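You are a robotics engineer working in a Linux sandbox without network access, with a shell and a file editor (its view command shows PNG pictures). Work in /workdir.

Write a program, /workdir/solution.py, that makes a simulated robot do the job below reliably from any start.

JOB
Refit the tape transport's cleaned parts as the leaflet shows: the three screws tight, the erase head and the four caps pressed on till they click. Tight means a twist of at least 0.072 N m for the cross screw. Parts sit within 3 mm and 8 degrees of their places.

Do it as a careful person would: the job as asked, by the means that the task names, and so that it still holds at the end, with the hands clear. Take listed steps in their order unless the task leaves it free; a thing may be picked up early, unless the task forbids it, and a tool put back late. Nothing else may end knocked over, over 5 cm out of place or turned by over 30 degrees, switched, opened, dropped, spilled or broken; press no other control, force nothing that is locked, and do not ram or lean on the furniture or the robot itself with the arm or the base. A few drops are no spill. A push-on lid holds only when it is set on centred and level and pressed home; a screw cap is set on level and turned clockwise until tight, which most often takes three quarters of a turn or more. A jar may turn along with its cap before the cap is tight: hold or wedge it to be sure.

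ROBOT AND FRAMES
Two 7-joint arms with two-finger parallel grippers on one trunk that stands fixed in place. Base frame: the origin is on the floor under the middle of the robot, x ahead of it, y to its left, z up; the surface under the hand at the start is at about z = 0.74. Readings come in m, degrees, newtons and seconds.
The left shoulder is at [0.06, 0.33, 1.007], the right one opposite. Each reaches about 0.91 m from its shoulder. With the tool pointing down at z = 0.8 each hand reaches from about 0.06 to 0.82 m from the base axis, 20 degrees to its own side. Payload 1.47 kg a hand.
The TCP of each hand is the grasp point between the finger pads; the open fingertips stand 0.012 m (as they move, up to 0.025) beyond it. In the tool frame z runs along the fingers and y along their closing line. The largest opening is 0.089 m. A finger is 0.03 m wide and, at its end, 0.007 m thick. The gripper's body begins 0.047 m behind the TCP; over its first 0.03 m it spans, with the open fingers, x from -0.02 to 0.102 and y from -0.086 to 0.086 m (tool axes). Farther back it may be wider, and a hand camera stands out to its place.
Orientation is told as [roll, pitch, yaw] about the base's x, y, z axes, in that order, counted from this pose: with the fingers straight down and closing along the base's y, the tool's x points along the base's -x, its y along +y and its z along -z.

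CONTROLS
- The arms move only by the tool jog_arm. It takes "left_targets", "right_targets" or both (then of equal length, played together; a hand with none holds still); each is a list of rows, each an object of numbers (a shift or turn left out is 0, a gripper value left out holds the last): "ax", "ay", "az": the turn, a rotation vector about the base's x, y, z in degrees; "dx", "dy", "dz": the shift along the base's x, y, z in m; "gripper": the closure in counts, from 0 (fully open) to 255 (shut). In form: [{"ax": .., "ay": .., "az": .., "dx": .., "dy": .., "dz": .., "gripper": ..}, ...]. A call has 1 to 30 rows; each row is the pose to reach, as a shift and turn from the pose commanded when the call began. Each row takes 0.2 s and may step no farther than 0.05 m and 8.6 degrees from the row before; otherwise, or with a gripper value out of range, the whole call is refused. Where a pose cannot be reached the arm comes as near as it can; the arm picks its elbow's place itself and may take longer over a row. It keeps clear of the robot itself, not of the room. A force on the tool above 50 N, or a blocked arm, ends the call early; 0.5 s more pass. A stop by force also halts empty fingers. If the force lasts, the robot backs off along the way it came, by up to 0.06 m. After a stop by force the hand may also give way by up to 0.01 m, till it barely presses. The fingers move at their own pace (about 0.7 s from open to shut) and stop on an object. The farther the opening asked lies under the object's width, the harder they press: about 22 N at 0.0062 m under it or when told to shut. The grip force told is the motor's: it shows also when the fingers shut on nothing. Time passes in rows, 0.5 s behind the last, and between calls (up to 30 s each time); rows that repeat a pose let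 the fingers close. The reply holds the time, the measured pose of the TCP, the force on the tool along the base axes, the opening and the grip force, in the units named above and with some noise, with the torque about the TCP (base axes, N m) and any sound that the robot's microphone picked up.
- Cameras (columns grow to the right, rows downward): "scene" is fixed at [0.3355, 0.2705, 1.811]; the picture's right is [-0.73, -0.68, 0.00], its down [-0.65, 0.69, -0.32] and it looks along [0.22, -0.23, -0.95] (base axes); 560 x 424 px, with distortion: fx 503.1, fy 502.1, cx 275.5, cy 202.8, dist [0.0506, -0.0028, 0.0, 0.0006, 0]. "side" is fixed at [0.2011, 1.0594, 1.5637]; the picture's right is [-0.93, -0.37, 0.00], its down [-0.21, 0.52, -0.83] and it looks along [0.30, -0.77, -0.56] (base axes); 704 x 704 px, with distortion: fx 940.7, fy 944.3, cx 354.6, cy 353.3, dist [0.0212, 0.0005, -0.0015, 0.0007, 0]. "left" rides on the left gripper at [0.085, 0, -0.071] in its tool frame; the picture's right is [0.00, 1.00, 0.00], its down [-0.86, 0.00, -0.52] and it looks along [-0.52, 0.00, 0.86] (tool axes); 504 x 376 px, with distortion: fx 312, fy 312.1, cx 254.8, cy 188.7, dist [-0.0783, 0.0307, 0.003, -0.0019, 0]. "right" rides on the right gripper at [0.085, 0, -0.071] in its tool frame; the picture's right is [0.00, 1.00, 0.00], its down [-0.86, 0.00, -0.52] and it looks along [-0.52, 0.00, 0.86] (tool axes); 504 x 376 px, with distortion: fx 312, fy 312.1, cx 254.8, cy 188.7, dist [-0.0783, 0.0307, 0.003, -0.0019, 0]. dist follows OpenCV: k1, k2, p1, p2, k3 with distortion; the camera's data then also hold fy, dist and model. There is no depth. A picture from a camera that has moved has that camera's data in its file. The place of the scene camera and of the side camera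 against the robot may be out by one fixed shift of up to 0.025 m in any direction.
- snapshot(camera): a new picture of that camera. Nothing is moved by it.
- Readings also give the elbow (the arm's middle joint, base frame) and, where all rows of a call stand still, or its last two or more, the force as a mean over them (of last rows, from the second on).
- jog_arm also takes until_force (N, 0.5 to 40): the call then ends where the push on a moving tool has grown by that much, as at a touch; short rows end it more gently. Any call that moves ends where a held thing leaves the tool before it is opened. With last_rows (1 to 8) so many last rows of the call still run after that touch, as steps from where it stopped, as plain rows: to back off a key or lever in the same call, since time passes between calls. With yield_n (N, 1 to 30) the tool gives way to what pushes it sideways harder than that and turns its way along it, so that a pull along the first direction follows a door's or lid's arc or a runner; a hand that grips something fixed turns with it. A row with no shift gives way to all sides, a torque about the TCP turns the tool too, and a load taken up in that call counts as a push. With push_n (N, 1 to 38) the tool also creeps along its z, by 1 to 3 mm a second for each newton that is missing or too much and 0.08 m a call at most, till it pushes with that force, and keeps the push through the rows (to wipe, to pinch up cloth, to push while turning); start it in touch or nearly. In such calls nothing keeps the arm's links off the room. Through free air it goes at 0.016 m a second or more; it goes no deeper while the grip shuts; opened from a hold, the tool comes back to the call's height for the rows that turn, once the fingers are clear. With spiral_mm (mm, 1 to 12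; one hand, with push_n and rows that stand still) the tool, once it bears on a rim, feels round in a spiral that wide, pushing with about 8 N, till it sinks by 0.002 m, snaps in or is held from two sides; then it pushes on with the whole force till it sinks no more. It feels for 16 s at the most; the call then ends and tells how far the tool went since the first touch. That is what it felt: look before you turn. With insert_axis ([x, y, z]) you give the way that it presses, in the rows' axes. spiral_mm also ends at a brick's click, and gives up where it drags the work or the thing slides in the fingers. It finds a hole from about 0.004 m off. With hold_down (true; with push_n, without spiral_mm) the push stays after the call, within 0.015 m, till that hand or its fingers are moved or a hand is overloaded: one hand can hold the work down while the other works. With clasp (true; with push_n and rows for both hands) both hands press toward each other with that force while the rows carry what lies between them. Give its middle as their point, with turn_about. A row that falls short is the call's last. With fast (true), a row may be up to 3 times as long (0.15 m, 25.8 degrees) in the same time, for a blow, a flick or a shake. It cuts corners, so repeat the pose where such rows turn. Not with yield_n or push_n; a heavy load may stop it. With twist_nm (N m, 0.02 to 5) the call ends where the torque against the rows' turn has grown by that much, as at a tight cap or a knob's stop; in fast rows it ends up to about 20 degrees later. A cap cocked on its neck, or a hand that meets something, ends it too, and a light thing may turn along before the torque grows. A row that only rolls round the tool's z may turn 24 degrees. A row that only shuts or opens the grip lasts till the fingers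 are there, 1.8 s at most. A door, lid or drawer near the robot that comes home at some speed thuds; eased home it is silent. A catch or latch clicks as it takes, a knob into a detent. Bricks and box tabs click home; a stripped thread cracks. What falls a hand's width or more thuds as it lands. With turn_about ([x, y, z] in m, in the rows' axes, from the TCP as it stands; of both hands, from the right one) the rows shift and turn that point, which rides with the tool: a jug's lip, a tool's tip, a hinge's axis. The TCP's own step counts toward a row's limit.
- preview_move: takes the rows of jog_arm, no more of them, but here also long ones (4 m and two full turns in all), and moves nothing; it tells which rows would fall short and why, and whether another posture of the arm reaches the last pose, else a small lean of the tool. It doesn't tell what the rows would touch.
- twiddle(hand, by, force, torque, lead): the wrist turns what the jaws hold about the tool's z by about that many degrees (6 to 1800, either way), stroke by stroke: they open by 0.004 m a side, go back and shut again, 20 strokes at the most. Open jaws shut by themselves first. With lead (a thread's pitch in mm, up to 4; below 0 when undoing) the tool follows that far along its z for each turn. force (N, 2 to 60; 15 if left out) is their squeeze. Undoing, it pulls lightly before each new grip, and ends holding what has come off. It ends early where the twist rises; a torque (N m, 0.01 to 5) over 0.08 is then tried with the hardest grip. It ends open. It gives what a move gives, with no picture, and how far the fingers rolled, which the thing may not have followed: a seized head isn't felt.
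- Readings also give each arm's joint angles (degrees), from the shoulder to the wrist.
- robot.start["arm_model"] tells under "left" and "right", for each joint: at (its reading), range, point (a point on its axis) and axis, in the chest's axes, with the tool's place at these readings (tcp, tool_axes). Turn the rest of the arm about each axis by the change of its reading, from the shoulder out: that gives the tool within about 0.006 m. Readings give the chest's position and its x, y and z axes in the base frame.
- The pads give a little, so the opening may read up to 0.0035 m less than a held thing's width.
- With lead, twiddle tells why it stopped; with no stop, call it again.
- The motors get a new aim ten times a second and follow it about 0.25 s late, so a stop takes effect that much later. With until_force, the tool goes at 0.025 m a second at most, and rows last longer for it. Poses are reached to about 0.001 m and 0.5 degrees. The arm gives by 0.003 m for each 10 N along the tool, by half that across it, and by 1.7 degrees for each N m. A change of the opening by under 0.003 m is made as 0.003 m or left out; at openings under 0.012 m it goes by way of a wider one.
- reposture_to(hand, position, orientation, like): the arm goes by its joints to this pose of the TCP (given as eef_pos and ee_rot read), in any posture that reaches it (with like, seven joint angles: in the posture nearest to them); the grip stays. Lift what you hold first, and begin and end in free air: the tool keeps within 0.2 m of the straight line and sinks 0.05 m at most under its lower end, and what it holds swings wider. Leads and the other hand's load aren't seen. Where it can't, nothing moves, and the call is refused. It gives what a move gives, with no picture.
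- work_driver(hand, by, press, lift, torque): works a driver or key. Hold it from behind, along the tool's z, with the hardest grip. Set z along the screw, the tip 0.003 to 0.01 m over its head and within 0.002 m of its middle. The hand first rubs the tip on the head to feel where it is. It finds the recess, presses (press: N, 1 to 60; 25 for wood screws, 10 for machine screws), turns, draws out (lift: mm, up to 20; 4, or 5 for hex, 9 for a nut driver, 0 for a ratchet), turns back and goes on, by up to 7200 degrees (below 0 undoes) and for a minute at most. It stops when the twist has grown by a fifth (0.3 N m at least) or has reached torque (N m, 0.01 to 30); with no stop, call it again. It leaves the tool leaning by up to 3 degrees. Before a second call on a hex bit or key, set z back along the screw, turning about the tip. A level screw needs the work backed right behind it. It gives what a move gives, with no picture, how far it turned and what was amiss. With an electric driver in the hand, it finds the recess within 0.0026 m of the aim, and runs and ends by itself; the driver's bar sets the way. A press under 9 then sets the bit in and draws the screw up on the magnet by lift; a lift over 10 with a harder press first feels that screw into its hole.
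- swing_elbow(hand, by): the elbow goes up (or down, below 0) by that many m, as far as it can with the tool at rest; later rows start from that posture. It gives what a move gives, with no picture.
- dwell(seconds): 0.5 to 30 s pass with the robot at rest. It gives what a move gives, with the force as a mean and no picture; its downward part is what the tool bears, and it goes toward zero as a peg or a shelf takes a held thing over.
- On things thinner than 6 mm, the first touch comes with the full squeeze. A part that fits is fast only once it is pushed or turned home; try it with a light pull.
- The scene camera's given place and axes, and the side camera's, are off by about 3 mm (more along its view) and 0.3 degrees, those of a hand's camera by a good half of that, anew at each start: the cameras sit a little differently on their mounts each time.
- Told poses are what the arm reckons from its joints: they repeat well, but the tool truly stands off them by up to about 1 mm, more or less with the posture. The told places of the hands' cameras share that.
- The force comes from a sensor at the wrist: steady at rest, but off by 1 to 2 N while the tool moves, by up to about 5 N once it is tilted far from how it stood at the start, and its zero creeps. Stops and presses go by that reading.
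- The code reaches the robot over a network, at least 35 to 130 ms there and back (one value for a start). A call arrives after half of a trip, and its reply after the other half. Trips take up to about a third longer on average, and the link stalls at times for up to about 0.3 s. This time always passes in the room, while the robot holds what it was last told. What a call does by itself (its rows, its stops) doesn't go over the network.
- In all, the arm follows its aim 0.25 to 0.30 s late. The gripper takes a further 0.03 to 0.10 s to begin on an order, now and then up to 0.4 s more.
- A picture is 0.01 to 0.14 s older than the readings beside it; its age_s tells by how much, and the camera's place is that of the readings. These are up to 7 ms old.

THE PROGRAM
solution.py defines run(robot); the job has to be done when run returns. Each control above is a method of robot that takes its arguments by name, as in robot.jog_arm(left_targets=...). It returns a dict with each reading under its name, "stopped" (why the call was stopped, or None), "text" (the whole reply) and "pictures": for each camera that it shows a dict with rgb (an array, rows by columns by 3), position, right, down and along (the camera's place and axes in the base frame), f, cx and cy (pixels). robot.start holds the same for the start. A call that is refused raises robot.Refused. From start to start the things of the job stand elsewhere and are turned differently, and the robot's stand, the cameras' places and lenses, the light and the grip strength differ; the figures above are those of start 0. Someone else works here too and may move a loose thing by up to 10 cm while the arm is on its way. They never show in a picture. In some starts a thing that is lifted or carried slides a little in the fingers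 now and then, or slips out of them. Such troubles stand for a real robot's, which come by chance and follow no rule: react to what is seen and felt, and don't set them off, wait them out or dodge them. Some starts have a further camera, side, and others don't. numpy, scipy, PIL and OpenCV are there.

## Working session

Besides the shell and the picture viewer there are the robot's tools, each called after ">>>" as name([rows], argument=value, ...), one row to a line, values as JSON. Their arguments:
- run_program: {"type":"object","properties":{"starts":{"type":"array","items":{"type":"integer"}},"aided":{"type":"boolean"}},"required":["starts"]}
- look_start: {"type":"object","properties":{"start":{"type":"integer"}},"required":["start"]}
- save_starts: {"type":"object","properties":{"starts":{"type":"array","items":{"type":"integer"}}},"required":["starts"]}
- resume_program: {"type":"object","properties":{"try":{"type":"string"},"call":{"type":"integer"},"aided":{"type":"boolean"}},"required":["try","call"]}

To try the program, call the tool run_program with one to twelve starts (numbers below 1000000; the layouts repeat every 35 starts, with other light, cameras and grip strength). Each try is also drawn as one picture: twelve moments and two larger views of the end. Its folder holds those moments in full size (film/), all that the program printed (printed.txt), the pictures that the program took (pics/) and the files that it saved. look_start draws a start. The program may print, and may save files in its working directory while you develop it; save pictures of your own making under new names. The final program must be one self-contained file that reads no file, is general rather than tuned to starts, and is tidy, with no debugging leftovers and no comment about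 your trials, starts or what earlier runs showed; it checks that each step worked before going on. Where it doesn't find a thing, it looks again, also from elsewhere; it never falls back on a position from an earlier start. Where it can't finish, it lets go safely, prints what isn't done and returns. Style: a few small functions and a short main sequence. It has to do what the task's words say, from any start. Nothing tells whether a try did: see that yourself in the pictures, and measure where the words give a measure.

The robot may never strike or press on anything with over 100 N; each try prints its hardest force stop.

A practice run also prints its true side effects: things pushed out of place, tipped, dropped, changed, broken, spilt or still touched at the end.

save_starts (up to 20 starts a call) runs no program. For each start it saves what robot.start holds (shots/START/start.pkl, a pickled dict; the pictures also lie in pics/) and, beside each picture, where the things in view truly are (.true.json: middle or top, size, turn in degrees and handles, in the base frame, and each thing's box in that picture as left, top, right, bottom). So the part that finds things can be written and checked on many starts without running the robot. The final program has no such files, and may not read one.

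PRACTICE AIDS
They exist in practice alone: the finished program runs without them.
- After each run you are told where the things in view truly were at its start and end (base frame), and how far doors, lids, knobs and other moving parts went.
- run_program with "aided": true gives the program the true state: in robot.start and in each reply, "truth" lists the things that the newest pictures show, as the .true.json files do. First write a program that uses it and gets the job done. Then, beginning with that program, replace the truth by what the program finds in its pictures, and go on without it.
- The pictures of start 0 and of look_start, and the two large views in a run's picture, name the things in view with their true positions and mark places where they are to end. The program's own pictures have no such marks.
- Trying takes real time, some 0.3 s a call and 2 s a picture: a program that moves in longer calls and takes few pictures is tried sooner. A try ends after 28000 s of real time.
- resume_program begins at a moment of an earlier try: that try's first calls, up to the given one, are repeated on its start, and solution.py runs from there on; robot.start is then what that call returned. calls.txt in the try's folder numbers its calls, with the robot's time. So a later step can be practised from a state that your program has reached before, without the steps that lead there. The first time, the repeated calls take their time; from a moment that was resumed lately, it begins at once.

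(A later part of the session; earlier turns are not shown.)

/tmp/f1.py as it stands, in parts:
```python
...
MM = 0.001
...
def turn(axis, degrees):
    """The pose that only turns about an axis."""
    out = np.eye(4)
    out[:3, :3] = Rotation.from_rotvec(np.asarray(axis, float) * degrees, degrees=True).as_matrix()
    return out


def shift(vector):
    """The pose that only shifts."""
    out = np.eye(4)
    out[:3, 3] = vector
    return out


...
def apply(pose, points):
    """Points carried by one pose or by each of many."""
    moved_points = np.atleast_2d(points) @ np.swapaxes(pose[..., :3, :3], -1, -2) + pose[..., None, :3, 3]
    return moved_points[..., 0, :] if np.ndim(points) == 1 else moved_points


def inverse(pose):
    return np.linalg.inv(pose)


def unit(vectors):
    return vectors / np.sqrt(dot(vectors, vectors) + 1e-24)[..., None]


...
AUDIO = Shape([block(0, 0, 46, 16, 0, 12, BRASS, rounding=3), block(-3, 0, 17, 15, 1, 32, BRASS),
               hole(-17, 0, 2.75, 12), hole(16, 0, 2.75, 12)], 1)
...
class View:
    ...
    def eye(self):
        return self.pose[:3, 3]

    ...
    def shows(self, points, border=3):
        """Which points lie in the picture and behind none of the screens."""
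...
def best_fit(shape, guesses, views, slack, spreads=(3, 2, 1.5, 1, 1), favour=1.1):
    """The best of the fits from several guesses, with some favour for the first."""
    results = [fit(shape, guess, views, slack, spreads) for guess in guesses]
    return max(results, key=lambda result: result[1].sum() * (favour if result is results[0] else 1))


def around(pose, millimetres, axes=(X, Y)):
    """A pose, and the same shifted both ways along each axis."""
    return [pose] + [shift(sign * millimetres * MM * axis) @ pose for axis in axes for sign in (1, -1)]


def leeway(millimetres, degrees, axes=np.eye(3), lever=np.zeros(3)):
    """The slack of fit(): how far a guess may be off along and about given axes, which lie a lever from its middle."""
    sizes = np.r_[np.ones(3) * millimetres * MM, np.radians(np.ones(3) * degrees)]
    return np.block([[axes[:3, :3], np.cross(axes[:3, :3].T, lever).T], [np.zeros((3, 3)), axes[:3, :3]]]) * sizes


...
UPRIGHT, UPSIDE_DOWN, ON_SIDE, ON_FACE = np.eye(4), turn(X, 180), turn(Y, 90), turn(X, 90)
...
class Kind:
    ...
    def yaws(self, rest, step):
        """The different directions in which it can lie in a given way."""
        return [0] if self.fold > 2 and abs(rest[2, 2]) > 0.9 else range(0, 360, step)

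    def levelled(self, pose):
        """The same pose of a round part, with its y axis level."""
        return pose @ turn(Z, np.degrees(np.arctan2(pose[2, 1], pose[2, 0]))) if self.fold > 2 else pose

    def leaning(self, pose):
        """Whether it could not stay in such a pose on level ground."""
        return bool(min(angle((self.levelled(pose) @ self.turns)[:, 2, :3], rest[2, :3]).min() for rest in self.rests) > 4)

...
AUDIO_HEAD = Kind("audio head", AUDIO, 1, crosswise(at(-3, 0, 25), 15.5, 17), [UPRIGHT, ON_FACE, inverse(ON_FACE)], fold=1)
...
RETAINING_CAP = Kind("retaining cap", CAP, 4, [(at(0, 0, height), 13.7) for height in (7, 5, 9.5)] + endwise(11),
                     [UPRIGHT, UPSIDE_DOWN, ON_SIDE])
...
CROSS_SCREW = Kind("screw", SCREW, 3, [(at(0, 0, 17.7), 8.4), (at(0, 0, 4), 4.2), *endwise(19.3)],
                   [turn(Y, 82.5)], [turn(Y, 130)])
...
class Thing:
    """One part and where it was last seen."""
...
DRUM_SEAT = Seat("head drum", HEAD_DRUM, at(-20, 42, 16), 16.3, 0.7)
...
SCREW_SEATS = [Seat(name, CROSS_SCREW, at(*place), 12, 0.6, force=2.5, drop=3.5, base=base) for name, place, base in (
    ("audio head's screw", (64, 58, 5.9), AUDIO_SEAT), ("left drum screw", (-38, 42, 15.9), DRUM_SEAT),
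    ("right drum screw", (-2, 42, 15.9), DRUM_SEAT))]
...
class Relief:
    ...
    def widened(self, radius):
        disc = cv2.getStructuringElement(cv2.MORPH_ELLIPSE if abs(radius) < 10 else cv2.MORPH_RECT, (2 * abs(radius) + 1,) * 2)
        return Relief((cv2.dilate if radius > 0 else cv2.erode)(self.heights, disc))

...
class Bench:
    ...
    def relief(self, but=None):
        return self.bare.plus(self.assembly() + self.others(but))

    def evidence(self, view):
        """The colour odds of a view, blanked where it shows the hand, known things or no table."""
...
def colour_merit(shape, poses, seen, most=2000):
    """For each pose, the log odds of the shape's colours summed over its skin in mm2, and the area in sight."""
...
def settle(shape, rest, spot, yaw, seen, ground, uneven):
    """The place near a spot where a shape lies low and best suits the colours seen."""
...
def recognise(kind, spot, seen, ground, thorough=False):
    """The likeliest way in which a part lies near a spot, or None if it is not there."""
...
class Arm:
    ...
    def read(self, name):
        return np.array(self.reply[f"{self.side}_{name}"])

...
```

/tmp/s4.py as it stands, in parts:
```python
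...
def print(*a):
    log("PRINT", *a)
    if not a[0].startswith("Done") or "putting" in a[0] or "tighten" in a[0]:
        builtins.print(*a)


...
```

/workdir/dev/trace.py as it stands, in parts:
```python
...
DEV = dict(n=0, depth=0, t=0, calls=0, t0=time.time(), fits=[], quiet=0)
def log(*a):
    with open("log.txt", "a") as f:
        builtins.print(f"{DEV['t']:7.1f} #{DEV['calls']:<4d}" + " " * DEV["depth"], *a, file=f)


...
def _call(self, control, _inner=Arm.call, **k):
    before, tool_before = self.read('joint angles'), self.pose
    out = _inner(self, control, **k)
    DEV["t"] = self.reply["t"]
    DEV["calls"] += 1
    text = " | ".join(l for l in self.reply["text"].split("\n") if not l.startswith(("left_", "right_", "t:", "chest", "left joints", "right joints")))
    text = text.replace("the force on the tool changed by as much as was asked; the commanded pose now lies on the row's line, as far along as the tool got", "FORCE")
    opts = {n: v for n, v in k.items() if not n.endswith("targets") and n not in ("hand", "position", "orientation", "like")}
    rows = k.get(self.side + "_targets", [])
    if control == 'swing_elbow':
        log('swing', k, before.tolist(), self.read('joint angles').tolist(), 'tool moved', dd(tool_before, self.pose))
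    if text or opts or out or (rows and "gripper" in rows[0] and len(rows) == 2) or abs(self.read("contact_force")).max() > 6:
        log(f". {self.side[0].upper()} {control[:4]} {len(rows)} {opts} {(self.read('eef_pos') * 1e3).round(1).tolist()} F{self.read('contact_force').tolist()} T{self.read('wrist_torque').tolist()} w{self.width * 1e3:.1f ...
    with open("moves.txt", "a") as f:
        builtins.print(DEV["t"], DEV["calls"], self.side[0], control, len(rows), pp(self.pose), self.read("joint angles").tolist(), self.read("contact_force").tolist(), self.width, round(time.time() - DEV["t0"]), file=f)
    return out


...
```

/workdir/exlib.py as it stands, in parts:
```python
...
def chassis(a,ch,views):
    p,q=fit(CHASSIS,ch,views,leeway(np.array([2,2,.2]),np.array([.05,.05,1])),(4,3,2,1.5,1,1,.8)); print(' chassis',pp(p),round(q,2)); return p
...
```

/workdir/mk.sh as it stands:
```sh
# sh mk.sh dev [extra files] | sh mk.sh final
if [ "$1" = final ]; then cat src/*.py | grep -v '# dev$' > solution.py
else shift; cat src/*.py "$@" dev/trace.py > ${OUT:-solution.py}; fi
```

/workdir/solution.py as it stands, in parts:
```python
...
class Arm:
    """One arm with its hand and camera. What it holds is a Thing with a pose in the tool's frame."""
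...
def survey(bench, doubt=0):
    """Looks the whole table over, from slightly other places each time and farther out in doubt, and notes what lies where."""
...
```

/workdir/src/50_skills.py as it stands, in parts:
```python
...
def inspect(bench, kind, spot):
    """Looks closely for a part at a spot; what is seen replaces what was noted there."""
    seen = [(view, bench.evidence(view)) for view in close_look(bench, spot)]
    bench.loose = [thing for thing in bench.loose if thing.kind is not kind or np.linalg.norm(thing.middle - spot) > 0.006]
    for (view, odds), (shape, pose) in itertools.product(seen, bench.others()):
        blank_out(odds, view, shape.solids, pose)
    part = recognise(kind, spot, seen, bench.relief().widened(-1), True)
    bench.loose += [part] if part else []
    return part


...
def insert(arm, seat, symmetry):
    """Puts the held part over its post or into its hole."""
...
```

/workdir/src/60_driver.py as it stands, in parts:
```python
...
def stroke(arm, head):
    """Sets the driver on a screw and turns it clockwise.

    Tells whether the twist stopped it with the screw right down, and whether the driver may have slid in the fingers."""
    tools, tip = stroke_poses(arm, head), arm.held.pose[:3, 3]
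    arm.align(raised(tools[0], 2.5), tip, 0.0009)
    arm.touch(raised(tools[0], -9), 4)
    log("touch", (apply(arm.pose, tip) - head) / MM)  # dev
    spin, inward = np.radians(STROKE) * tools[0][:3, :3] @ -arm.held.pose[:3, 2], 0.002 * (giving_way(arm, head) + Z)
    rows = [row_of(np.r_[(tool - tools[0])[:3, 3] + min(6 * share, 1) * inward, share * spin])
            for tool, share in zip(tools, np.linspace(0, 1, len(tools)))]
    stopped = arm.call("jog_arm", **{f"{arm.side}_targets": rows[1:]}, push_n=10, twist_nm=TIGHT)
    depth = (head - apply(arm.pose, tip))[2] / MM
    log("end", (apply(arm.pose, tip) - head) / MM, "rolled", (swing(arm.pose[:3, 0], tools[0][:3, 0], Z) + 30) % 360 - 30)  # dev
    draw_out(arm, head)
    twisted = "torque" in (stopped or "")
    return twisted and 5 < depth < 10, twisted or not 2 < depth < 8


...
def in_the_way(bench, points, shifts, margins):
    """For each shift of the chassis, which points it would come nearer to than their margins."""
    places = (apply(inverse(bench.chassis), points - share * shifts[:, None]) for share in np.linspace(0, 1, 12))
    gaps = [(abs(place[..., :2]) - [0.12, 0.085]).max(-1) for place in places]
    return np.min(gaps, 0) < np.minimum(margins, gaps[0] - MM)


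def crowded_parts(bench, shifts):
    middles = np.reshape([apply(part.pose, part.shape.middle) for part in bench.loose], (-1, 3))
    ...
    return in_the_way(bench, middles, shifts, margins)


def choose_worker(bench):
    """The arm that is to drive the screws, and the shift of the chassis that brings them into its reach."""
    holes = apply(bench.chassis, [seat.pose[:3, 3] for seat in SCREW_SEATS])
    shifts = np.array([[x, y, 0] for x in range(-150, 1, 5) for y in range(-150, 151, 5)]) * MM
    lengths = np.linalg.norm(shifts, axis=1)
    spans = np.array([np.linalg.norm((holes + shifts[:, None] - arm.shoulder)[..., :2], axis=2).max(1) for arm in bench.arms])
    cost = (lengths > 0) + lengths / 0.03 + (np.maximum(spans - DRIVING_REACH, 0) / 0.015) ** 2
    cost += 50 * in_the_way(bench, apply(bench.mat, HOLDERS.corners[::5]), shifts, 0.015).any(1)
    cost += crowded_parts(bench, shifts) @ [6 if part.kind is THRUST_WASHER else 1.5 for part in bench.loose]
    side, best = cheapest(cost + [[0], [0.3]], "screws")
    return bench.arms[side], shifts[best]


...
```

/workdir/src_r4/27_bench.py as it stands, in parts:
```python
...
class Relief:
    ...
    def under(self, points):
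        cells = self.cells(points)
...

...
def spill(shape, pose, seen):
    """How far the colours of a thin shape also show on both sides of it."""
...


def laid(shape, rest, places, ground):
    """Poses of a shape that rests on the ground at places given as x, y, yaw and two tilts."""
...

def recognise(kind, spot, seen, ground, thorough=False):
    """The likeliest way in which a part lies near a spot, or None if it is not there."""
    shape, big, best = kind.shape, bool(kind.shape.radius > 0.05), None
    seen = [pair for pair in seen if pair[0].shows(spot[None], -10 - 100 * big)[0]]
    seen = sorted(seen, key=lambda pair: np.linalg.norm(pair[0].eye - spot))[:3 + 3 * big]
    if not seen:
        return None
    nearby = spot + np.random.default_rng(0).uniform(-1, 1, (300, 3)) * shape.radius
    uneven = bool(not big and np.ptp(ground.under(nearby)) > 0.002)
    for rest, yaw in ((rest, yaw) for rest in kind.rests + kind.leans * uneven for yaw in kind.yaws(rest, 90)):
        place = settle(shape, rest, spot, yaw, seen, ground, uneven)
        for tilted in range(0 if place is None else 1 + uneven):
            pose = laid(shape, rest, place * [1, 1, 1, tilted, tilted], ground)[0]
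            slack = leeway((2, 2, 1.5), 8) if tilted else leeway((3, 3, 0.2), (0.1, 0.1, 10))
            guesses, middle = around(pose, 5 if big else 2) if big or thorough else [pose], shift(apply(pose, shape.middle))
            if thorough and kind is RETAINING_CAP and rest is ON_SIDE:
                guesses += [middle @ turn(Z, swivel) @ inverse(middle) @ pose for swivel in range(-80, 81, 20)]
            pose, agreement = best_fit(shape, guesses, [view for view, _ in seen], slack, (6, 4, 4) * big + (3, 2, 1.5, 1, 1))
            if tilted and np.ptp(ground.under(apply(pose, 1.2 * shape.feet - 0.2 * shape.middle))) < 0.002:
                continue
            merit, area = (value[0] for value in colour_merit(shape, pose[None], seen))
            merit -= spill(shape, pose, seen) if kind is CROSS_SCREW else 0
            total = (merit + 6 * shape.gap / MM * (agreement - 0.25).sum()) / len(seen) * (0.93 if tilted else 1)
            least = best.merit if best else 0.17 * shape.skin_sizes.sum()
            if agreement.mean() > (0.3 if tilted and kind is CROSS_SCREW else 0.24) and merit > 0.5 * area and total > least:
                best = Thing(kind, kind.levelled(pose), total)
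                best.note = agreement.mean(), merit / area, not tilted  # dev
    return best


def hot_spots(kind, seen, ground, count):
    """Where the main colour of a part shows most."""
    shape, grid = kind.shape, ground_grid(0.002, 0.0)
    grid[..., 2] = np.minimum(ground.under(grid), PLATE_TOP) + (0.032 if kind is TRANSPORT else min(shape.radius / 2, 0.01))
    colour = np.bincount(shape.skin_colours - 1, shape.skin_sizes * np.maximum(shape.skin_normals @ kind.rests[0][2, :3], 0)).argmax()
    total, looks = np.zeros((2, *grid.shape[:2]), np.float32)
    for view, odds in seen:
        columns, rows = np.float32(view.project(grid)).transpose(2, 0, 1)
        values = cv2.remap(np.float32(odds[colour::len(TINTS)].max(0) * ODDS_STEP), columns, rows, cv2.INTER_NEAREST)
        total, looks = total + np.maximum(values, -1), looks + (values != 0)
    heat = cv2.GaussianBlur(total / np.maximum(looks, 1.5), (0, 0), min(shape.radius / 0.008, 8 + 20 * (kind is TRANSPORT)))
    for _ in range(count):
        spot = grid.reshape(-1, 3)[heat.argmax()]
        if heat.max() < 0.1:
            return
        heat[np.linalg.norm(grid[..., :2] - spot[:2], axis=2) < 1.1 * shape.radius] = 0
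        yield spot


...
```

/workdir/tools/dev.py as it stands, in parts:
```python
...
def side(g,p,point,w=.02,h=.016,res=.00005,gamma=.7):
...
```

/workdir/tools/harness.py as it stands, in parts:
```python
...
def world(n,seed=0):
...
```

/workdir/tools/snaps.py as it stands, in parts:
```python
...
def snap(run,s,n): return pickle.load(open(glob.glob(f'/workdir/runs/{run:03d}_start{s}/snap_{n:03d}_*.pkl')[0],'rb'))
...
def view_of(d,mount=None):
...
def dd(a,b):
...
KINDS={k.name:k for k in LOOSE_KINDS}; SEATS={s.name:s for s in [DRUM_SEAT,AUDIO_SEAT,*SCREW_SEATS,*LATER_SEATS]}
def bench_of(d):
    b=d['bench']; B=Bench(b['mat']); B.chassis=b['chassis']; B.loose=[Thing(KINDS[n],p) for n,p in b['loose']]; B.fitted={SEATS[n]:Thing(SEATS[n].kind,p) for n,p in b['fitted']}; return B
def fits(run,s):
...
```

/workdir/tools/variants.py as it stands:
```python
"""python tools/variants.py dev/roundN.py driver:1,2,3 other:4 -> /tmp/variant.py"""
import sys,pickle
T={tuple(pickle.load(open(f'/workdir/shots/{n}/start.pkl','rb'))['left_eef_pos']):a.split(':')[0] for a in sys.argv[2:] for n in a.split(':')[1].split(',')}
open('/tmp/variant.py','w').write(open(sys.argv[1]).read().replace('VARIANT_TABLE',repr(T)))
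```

View /workdir/v/a.png

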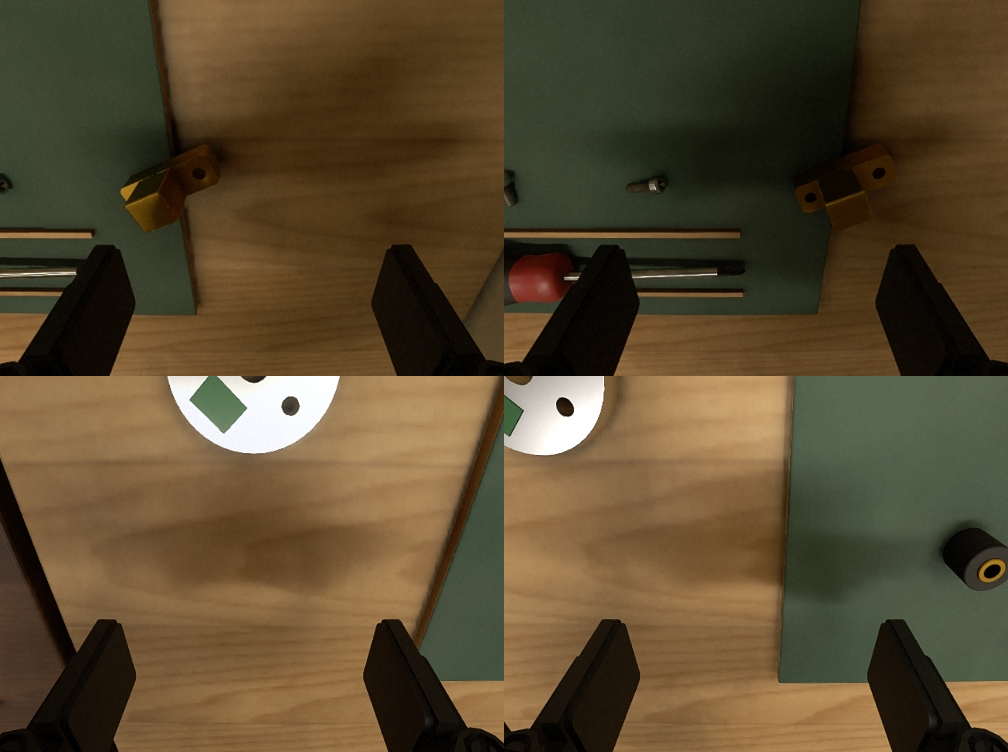

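```bash
cd /workdir && python - <<'E'
def sub(p,a,b):
    s=open(p).read(); assert a in s,(p,a); open(p,'w').write(s.replace(a,b))
sub('src/60_driver.py','''    cost += 50 * in_the_way(''','''    levers = abs(np.cross(unit(shifts), bench.chassis[:3, :3] @ DRUM_SEAT.pose[:3, 3])[:, 2])
    cost += lengths / 0.05 * (np.maximum(levers - 0.016, 0) / 0.005) ** 2  # Pushed off its middle, it would swing round.
    cost += 50 * in_the_way(''')
E
cat > /tmp/dbg5.py <<'E'
import sys; sys.path.insert(0,'/workdir/tools')
from harness import *
for n in range(35):
  r,b,L,R=world(n); a,w=choose_worker(b)
  if np.linalg.norm(w): 
    holes=apply(b.chassis,[s.pose[:3,3] for s in SCREW_SEATS])+w
    print(n,a.side[0],(w[:2]*1e3).round(),'lever',round(abs(np.cross(unit(w),b.chassis[:3,:3]@DRUM_SEAT.pose[:3,3])[2])*1e3),'span',round(np.linalg.norm((holes-a.shoulder)[:,:2],axis=1).max()*1e3),'aside',crowded_parts(b,w[None]).sum(),flush=True)
E
timeout 100 python /tmp/dbg5.py; cat src/22_colour.py | sed -n 1,60p
cat > /tmp/dbg6.py <<'E'
import sys; sys.path.insert(0,'/workdir/tools')
from snaps import *
import snaps
D=[snap(31,61,n) for n in (19,20)]; b=bench_of(D[0]); views=[view_of(d) for d in D]
old=[t for t in b.loose if t.kind is AUDIO_HEAD][0]; print(dd(np.eye(4),old.pose)); b.loose.remove(old)
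seen=[(v,b.evidence(v)) for v in views]; ground=b.relief().widened(-1)
pose,ag=best_fit(AUDIO,around(old.pose,2),views,leeway((2,2,1.5),8),(3,2,1.5,1,1)); print(dd(old.pose,pose),ag.mean(),(ag-.25).sum(),[x[0] for x in colour_merit(AUDIO,pose[None],seen)],.17*AUDIO.skin_sizes.sum(),AUDIO.gap)
for yaw in (0,90,180,270): print(settle(AUDIO,UPRIGHT,old.middle,yaw,seen,ground,True))
print(recognise(AUDIO_HEAD,old.middle,seen,ground,True))
E
timeout 100 python /tmp/dbg6.py
```

```text
3 l [-15.  15.] lever 14 span 678 aside 0
4 r [-40.   0.] lever 20 span 679 aside 0
11 r [-15.   0.] lever 20 span 681 aside 0
14 r [-15. -10.] lever 12 span 679 aside 0
17 r [-35. -15.] lever 2 span 677 aside 1
20 r [-125.  -40.] lever 6 span 678 aside 1
22 r [-60. -15.] lever 9 span 678 aside 0
23 r [-60. -25.] lever 3 span 677 aside 2
24 l [-90. -10.] lever 15 span 677 aside 2
27 r [-40.   0.] lever 20 span 679 aside 0
31 r [-75. -35.] lever 0 span 677 aside 1
32 r [-20.   0.] lever 20 span 697 aside 0


# Log red/green, log blue/green and log green, each against the mat in the same light: mean and spread.
WOOD = np.array([0.39, -0.205, 0.38])
ODDS_STEP = 1 / 32
SHADE, SHADOW = np.array([0.02, -0.12, -0.8]), np.array([0.02, -0.1, -0.35])
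TINTS = {WHITE: ((0.20, 0.08, 0.78), (0.05, 0.055, 0.25)), BLACK: ((0.20, 0.08, -0.25), (0.06, 0.09, 0.25)),
         STEEL: ((0.19, 0.03, 0.10), (0.06, 0.085, 0.45)), SILVER: ((0.14, 0.20, 0.85), (0.04, 0.06, 0.30)),
         BRASS: ((0.36, -0.66, 0.60), (0.07, 0.20, 0.35)), RED: ((0.93, -0.08, -0.16), (0.12, 0.07, 0.25)),
         BLUE: ((-0.25, 0.51, 0.30), (0.12, 0.10, 0.25)), GREEN: ((-0.08, -0.08, 0.15), (0.10, 0.12, 0.20)),
         ORANGE: ((0.74, -0.36, 0.22), (0.11, 0.22, 0.25)), PLATE: ((0.19, 0.00, 0.65), (0.025, 0.035, 0.35)),
         NAVY: ((-0.45, 0.60, -0.95), (0.20, 0.18, 0.35))}


def tints(view):
    """Each pixel's colour against that of the mat, with the camera's cast and soft shadows taken out."""
    logs = np.log(view.image + 8)
    tint = np.dstack([logs[..., 0] - logs[..., 1] + 0.11, logs[..., 2] - logs[..., 1] + 0.28, logs[..., 1]])
    for tolerance in (0.14, 0.07):
        rest = tint - (tint[..., :1] > WOOD[0] / 2) * WOOD
        bare = (np.linalg.norm(rest[..., :2], axis=2) < tolerance) & (view.image[..., 1] > 35)
        if bare.any():
            tint[..., :2] -= np.median(rest[bare][::7, :2], axis=0)
    level = np.median(rest[bare][::7, 2]) if bare.any() else 4.4
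    light, share = (cv2.GaussianBlur(np.float32(bare * value), (0, 0), 9) for value in (rest[..., 2] - level, 1))
    tint[..., 2] -= level + light / (share + 0.03)
    return tint


def likelihood(tint, mean, spread):
    away = (tint - np.float32(mean)) / np.float32(spread)
    return -0.5 * dot(away, away) - np.float32(np.log(np.prod(spread)))


def greyness(tint, wood):
    """For thin things on the wood, how much of the warm colour around them they lack, from 0 to 1."""
    warmth, disc = cv2.GaussianBlur(tint[..., 0] - 0.5 * tint[..., 1] - 0.175, (0, 0), 0.7), np.ones((21, 21), np.uint8)
    ground = cv2.erode(np.where(wood, cv2.dilate(warmth * wood, disc), np.float32(9)), disc)
    return (ground - warmth - 0.03) / np.maximum(ground, 0.25)


def colour_odds(view, off_mat, on_plate):
    """For each colour, lit and then shaded, a picture of the log odds that a pixel shows it and not the bare ground.

    They are kept as small integers, in steps of ODDS_STEP."""
    tint, square = tints(view), np.ones((7, 7), np.uint8)
    blend = np.clip(tint[..., :2] @ WOOD[:2] / (WOOD[:2] @ WOOD[:2]), cv2.erode(off_mat, square), cv2.dilate(off_mat, square))
    bare = np.where(on_plate[..., None], TINTS[PLATE][0], blend[..., None] * WOOD)
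    ground = np.logaddexp(likelihood(tint, bare, (0.032, 0.035, 0.2)), likelihood(tint, bare + SHADOW, (0.04, 0.07, 0.3)))
    ground = np.logaddexp(ground, likelihood(tint, bare + 2.5 * SHADOW, (0.13, 0.13, 0.5)) - 1.5)
    unreflected = tint - np.float32(blend[..., None] * WOOD / 3)
    odds, wood = np.empty((2, len(TINTS), *off_mat.shape), np.float32), (cv2.erode(off_mat, square) > 0) & ~on_plate
    for shaded, (colour, (mean, spread)) in itertools.product((0, 1), TINTS.items()):
        own = unreflected if shaded or colour == STEEL else tint
        odds[shaded, colour - 1] = likelihood(own, mean + shaded * SHADE, np.multiply(spread, 1 + 0.4 * shaded))
    odds -= np.maximum(ground, odds.max((0, 1)) - 4)
    odds[:, STEEL - 1, wood] = 20 * greyness(tint, wood)[wood] - 3
    odds = np.int8(np.divide(np.clip(odds, -2, 3, out=odds), ODDS_STEP, out=odds))
    return np.concatenate(np.maximum(odds, odds[::-1] - int(1.5 / ODDS_STEP)))
[ 593.3  -488.76  747.65   -0.03   -0.01  -66.26]
[-0.49 -0.59 -0.59  0.22  0.39 -0.39] 0.5073269046419046 171.3797184915084 [np.float64(1133.0746750661435), np.float64(1951.7651307771398)] 692.3079128306413 0.001
[[  0.5863  -0.4918 -85.6395  14.6679 -28.6721]]
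[[  0.587   -0.4901 108.1087   6.8026 -27.925 ]]
[[  0.5864  -0.4899 103.9418   7.5116 -28.864 ]]
[[  0.5855  -0.4938 278.5794  18.743  -27.2273]]
None
```

```bash
cd /workdir && python - <<'E'
def sub(p,a,b):
    s=open(p).read(); assert a in s,(p,a); open(p,'w').write(s.replace(a,b))
sub('src/60_driver.py','np.maximum(levers - 0.016, 0) / 0.005','np.maximum(levers - 0.02, 0) / 0.002')
p='src/27_bench.py'; s=open(p).read(); a=s.index('def recognise('); b=s.index('def hot_spots(')
s=s[:a]+'''def likely_poses(kind, spot, seen, ground):
    """Poses near a spot that suit the colours seen, each with whether the part is tilted there."""
    shape = kind.shape
    nearby = spot + np.random.default_rng(0).uniform(-1, 1, (300, 3)) * shape.radius
    uneven = bool(shape.radius <= 0.05 and np.ptp(ground.under(nearby)) > 0.002)
    for rest, yaw in ((rest, yaw) for rest in kind.rests + kind.leans * uneven for yaw in kind.yaws(rest, 90)):
        place = settle(shape, rest, spot, yaw, seen, ground, uneven)
        for tilted in range(0 if place is None else 1 + uneven):
            yield laid(shape, rest, place * [1, 1, 1, tilted, tilted], ground)[0], tilted


def recognise(kind, spot, seen, ground, thorough=False, noted=()):
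    """The likeliest way in which a part lies near a spot, or None if it is not there; poses noted earlier are tried too."""
    shape, big, best = kind.shape, bool(kind.shape.radius > 0.05), None
    seen = [pair for pair in seen if pair[0].shows(spot[None], -10 - 100 * big)[0]]
    seen = sorted(seen, key=lambda pair: np.linalg.norm(pair[0].eye - spot))[:3 + 3 * big]
    if not seen:
        return None
    for pose, tilted in [*likely_poses(kind, spot, seen, ground), *((pose, kind.leaning(pose)) for pose in noted)]:
        slack = leeway((2, 2, 1.5), 8) if tilted else leeway((3, 3, 0.2), (0.1, 0.1, 10))
        guesses, middle = around(pose, 5 if big else 2) if big or thorough else [pose], shift(apply(pose, shape.middle))
        if thorough and kind is RETAINING_CAP and abs(pose[2, 2]) < 0.7:
            guesses += [middle @ turn(Z, swivel) @ inverse(middle) @ pose for swivel in range(-80, 81, 20)]
        pose, agreement = best_fit(shape, guesses, [view for view, _ in seen], slack, (6, 4, 4) * big + (3, 2, 1.5, 1, 1))
        if tilted and np.ptp(ground.under(apply(pose, 1.2 * shape.feet - 0.2 * shape.middle))) < 0.002:
            continue
        merit, area = (value[0] for value in colour_merit(shape, pose[None], seen))
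        merit -= spill(shape, pose, seen) if kind is CROSS_SCREW else 0
        total = (merit + 6 * shape.gap / MM * (agreement - 0.25).sum()) / len(seen) * (0.93 if tilted else 1)
        least = best.merit if best else 0.17 * shape.skin_sizes.sum()
        plain = merit > 0.5 * area or (merit > 0.2 * area and thorough and agreement.mean() > 0.42)
        if agreement.mean() > (0.3 if tilted and kind is CROSS_SCREW else 0.24) and plain and total > least:
            best = Thing(kind, kind.levelled(pose), total)
            best.note = agreement.mean(), merit / area, not tilted  # dev
    return best


'''+s[b:]
open(p,'w').write(s)
sub('src/50_skills.py','''    bench.loose = [thing for thing in bench.loose if thing.kind is not kind or np.linalg.norm(thing.middle - spot) > 0.006]
''','''    noted = [thing for thing in bench.loose if thing.kind is kind and np.linalg.norm(thing.middle - spot) < 0.006]
    bench.loose = [thing for thing in bench.loose if thing not in noted]
''')
sub('src/50_skills.py','''bench.relief().widened(-1), True)''','''bench.relief().widened(-1), True, [thing.pose for thing in noted if not thing.laid])''')
sub('src/50_skills.py','''[thing.pose for thing in noted if not thing.laid]''','''[thing.pose for thing in noted if thing.merit]''')
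E
cat >> /tmp/dbg6.py <<'E'
t=recognise(AUDIO_HEAD,old.middle,seen,ground,True,[old.pose]); print(dd(old.pose,t.pose),t.note)
E
timeout 100 python /tmp/dbg6.py | tail -n 1; timeout 100 python /tmp/dbg5.py; grep -v "seated [a-z]\|touch load" /tmp/m23.txt | tail -n 12 | cut -c1-150; cat tools/reinsp.py
```

```text
[-0.26 -0.64 -0.22  0.02  0.   -0.19] (np.float64(0.4986967944669398), np.float64(0.6271896281631393), True)
3 l [-20.  15.] lever 20 span 674 aside 0
4 r [-40.   0.] lever 20 span 679 aside 0
11 r [-20.   0.] lever 20 span 676 aside 0
14 r [-15. -10.] lever 12 span 679 aside 0
17 r [-35. -15.] lever 2 span 677 aside 1
20 r [-125.  -40.] lever 6 span 678 aside 1
22 r [-60. -15.] lever 9 span 678 aside 0
23 r [-60. -25.] lever 3 span 677 aside 2
24 l [-85.   0.] lever 20 span 676 aside 2
27 r [-40.   0.] lever 20 span 679 aside 0
31 r [-75. -35.] lever 0 span 677 aside 1
32 r [-20.   0.] lever 20 span 697 aside 0
   MOCK t=373 laid screw drop -0.3
Done: right drum screw.
   MOCK t=614 tight audio head's screw
   MOCK t=635 tight audio head's screw
   MOCK t=652 tight audio head's screw
   MOCK t=669 tight audio head's screw
   MOCK t=685 tight audio head's screw
   MOCK t=702 tight audio head's screw
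   MOCK t=719 tight audio head's screw
   MOCK t=889 tight left drum screw
   MOCK t=908 tight left drum screw
   MOCK t=924 tight left drum screw
"""python tools/reinsp.py run starts kindword : reruns the close looks of a run; overlays -> v/a.png"""
import sys,os,re,time; sys.path.insert(0,'/workdir/tools')
from snaps import *
S=int(os.environ.get('S',150)); H=int(os.environ.get('H',32)); COLS=int(os.environ.get('C',10)); ims=[]; run=int(sys.argv[1])
for s in map(int,sys.argv[2].split(',')):
    L=open(f'/workdir/runs/{run:03d}_start{s}/log.txt').read().split('\n'); T=[snap(run,s,i)['t'] for i in range(nsnaps(run,s))]
    for i,l in enumerate(L):
        m=re.search(r' inspect \. (.*) (\[.*\])',l)
        if not m or sys.argv[3] not in m[1]: continue
        kind=KINDS[m[1]]; spot=np.array(eval(m[2]))*MM; t0=float(l.split()[0]); first=min([k for k,t in enumerate(T) if t>t0+.3],default=len(T)); old=None
        if first+1>=len(T): continue
        for l in L[i+1:i+8]:
            if ' inspect ' in l or ' survey' in l: break
            if m:=re.search(r'-> <[^\[]*(\[[^\]]*\])',l): p=eval(m[1]); old=at(*p[:3]); old[:3,:3]=Rotation.from_euler('xyz',p[3:],degrees=True).as_matrix(); break
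        ds=[snap(run,s,n) for n in (first,first+1)]; b=bench_of(ds[0]); M['close_look']=lambda *a:[view_of(d) for d in ds]; c0=time.time(); part=inspect(b,kind,spot); dt=time.time()-c0
        v=view_of(ds[0]); cc=v.project((part.middle if part else spot)[None])[0]; k=S/(2*H); A=np.array([[k,0,S/2-k*cc[0]],[0,k,S/2-k*cc[1]]]); im=cv2.warpAffine(ds[0]['pictures'][ds[0]['side']]['rgb'],A,(S,S),flags=cv2.INTER_CUBIC); im=np.uint8(255*(im/255)**.75)
        if part:
            for u in v.project(apply(part.pose,kind.shape.edge_points[v.edges_of(kind.shape,part.pose)]))@A[:,:2].T+A[:,2]: cv2.circle(im,tuple(np.int32(np.rint(u))),0,(255,0,0),-1)
        d=np.linalg.norm(apply(old,kind.shape.middle)-part.middle)*1e3 if part and old is not None else -1
        cv2.putText(im,f'{s} v{first} {d:.1f}'+(f' {part.note[0]:.2f} {part.note[2]:d}' if part else ''),(3,12),0,.38,(255,255,0),1); ims.append(im)
print(len(ims),dt)
while len(ims)%COLS: ims.append(ims[0]*0)
cv2.imwrite('/workdir/v/a.png',np.vstack([np.hstack(ims[i:i+COLS]) for i in range(0,len(ims),COLS)])[...,::-1])
```

```bash
cd /workdir && pkill -f tools/mock.py; python - <<'E'
def sub(p,a,b):
    s=open(p).read(); assert a in s,(p,a); open(p,'w').write(s.replace(a,b))
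sub('src/60_driver.py','twisted and 5 < depth < 10','twisted and 4 < depth < 10')
sub('src/60_driver.py','/ 0.015) ** 2\n','/ 0.015) ** 2 + 20 * (spans > 0.695)\n')
sub('tools/snaps.py','B.loose=[Thing(KINDS[n],p)','B.loose=[Thing(KINDS[n],p,1)')
sub('tools/reinsp.py',"'/workdir/v/a.png'","os.environ.get('O','/workdir/v/a.png')")
E
export OPENBLAS_NUM_THREADS=1; (O=/workdir/v/b.png timeout 150 python tools/reinsp.py 31 58,55,61,18 "" & timeout 150 python tools/reinsp.py 31 37,56 "" ; wait); python -c "
import cv2,numpy as np; cv2.imwrite('v/c.png',np.vstack([cv2.imread('v/a.png'),cv2.imread('v/b.png')]))"
```

```text
29 0.6506123542785645
30 1.2838051319122314
```

View /workdir/v/c.png

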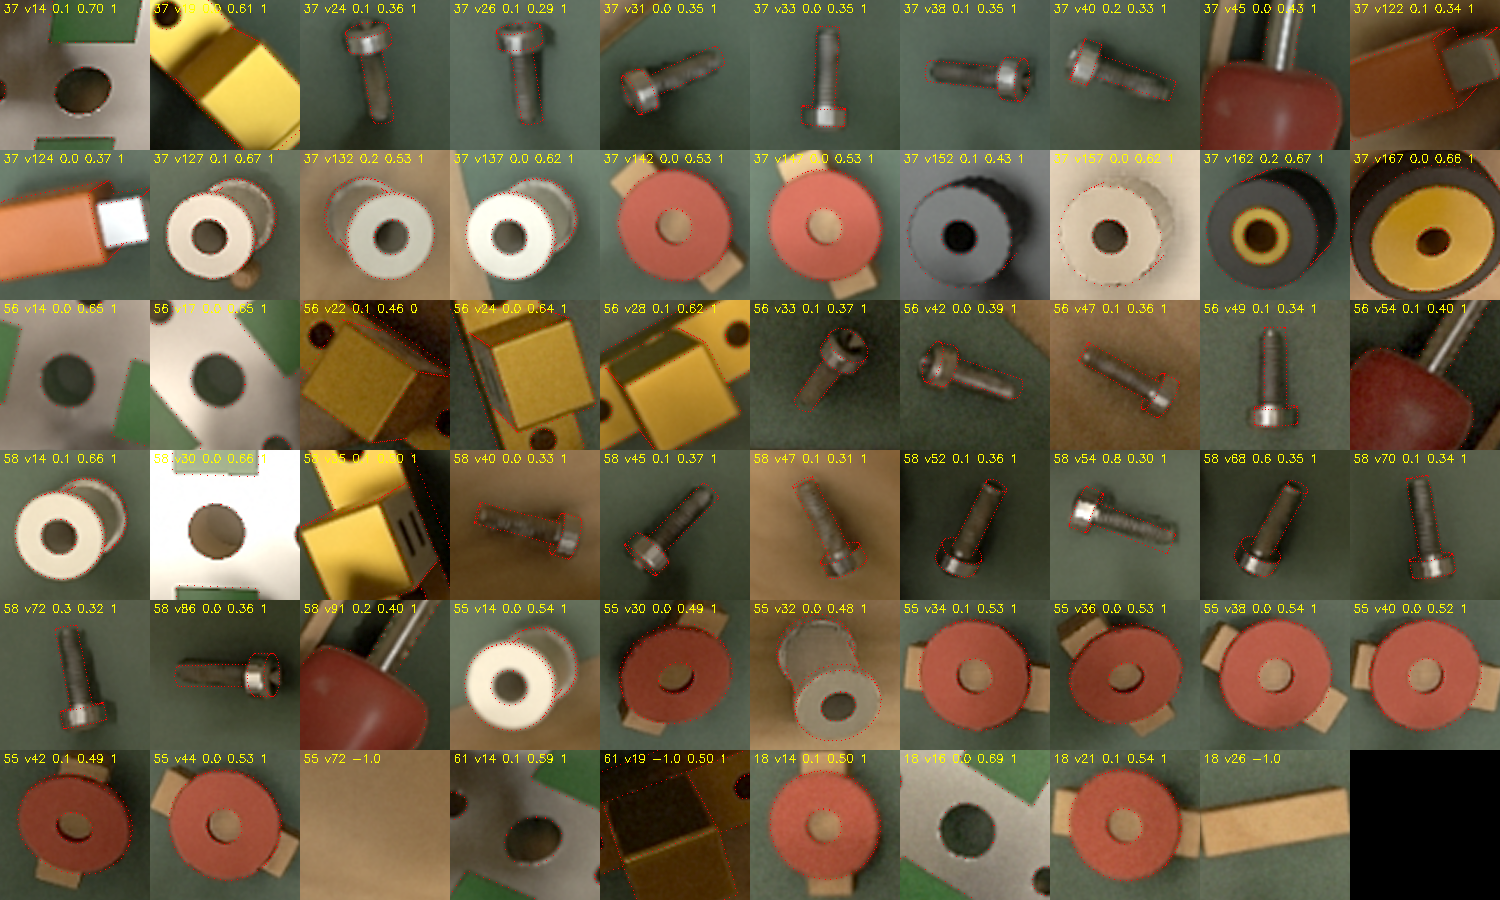

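```bash
cd /workdir && cat > dev/round5.py <<'E'


# ================================================================ development variants
import signal
END = END_TIME
VARIANTS = VARIANT_TABLE


class TimeUp(BaseException):
    pass


def _budget(self, control, _inner=Arm.call, **k):
    if time.time() > END:
        raise TimeUp()
    return _inner(self, control, **k)


def _alarm(*_):
    raise TimeUp()


Arm.call = _budget


def steps_of(bench, _inner=steps_of):
    steps = dict(_inner(bench))
    steps["doubt"] = lambda: survey(bench, 1)
    names = {"d": list(steps)[:-1],
             "e": ["head drum", "left drum screw", "tightening the screws", "doubt"],
             "p": ["bringing the chassis into reach", "head drum", "putting the chassis back", "doubt", "erase head"],
             "c": ["supply washer", "supply reel", "supply cap", "idler wheel", "idler cap", "pinch roller", "pinch cap", "erase head"]}
    return [(name, steps[name]) for name in names[DEV["variant"]]]


def print(*a):
    log("PRINT", *a)
    if not a[0].startswith("Done"):
        builtins.print(*a)


def run(robot, _inner=run):
    DEV["variant"] = VARIANTS.get(tuple(robot.start["left_eef_pos"]), "d")
    log("variant", DEV["variant"])
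    with contextlib.suppress(ValueError):
        signal.signal(signal.SIGALRM, _alarm)
        signal.alarm(max(int(END - time.time()) + 60, 1))
    try:
        _inner(robot)
    except TimeUp:
        print("time up")
    finally:
        signal.alarm(0)
E
sed -i "s/END_TIME/$(date -d '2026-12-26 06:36:00 UTC' +%s)/" dev/round5.py; sed -i 's/, "chest", "left joints"/, "chest", "stops so far", "left joints"/' dev/trace.py
sh mk.sh final; cp solution.py /tmp/f2.py; rm -rf src_r5; cp -r src src_r5
python tools/variants.py dev/round5.py e:2,25 p:20 c:26,7; sh mk.sh dev /tmp/variant.py; python -c "import solution,time; print(solution.END-time.time(), solution.VARIANTS.values())"
(OPENBLAS_NUM_THREADS=1 nohup nice -n 19 timeout 2000 python tools/mock.py /tmp/f2.py 2,20,30 > /tmp/mA.txt 2>&1 &); timeout 25 python tools/mock.py solution.py 25 | tail -n 3; tail -n 3 mock/25/log.txt | cut -c1-120
```

```text
2050.0935611724854 dict_values(['e', 'e', 'p', 'c', 'c'])
== layout 25
    4.2 #3    fit None v[0] moved [-0.6, -0.5, -0.2, -0.0, 0.0, -0.0] agree 0.34 n396
   10.1 #7    fit None v[1] moved [0.3, 0.5, -0.3, -0.1, -0.0, -0.0] agree 0.33 n404
   11.8 #8    survey .
```

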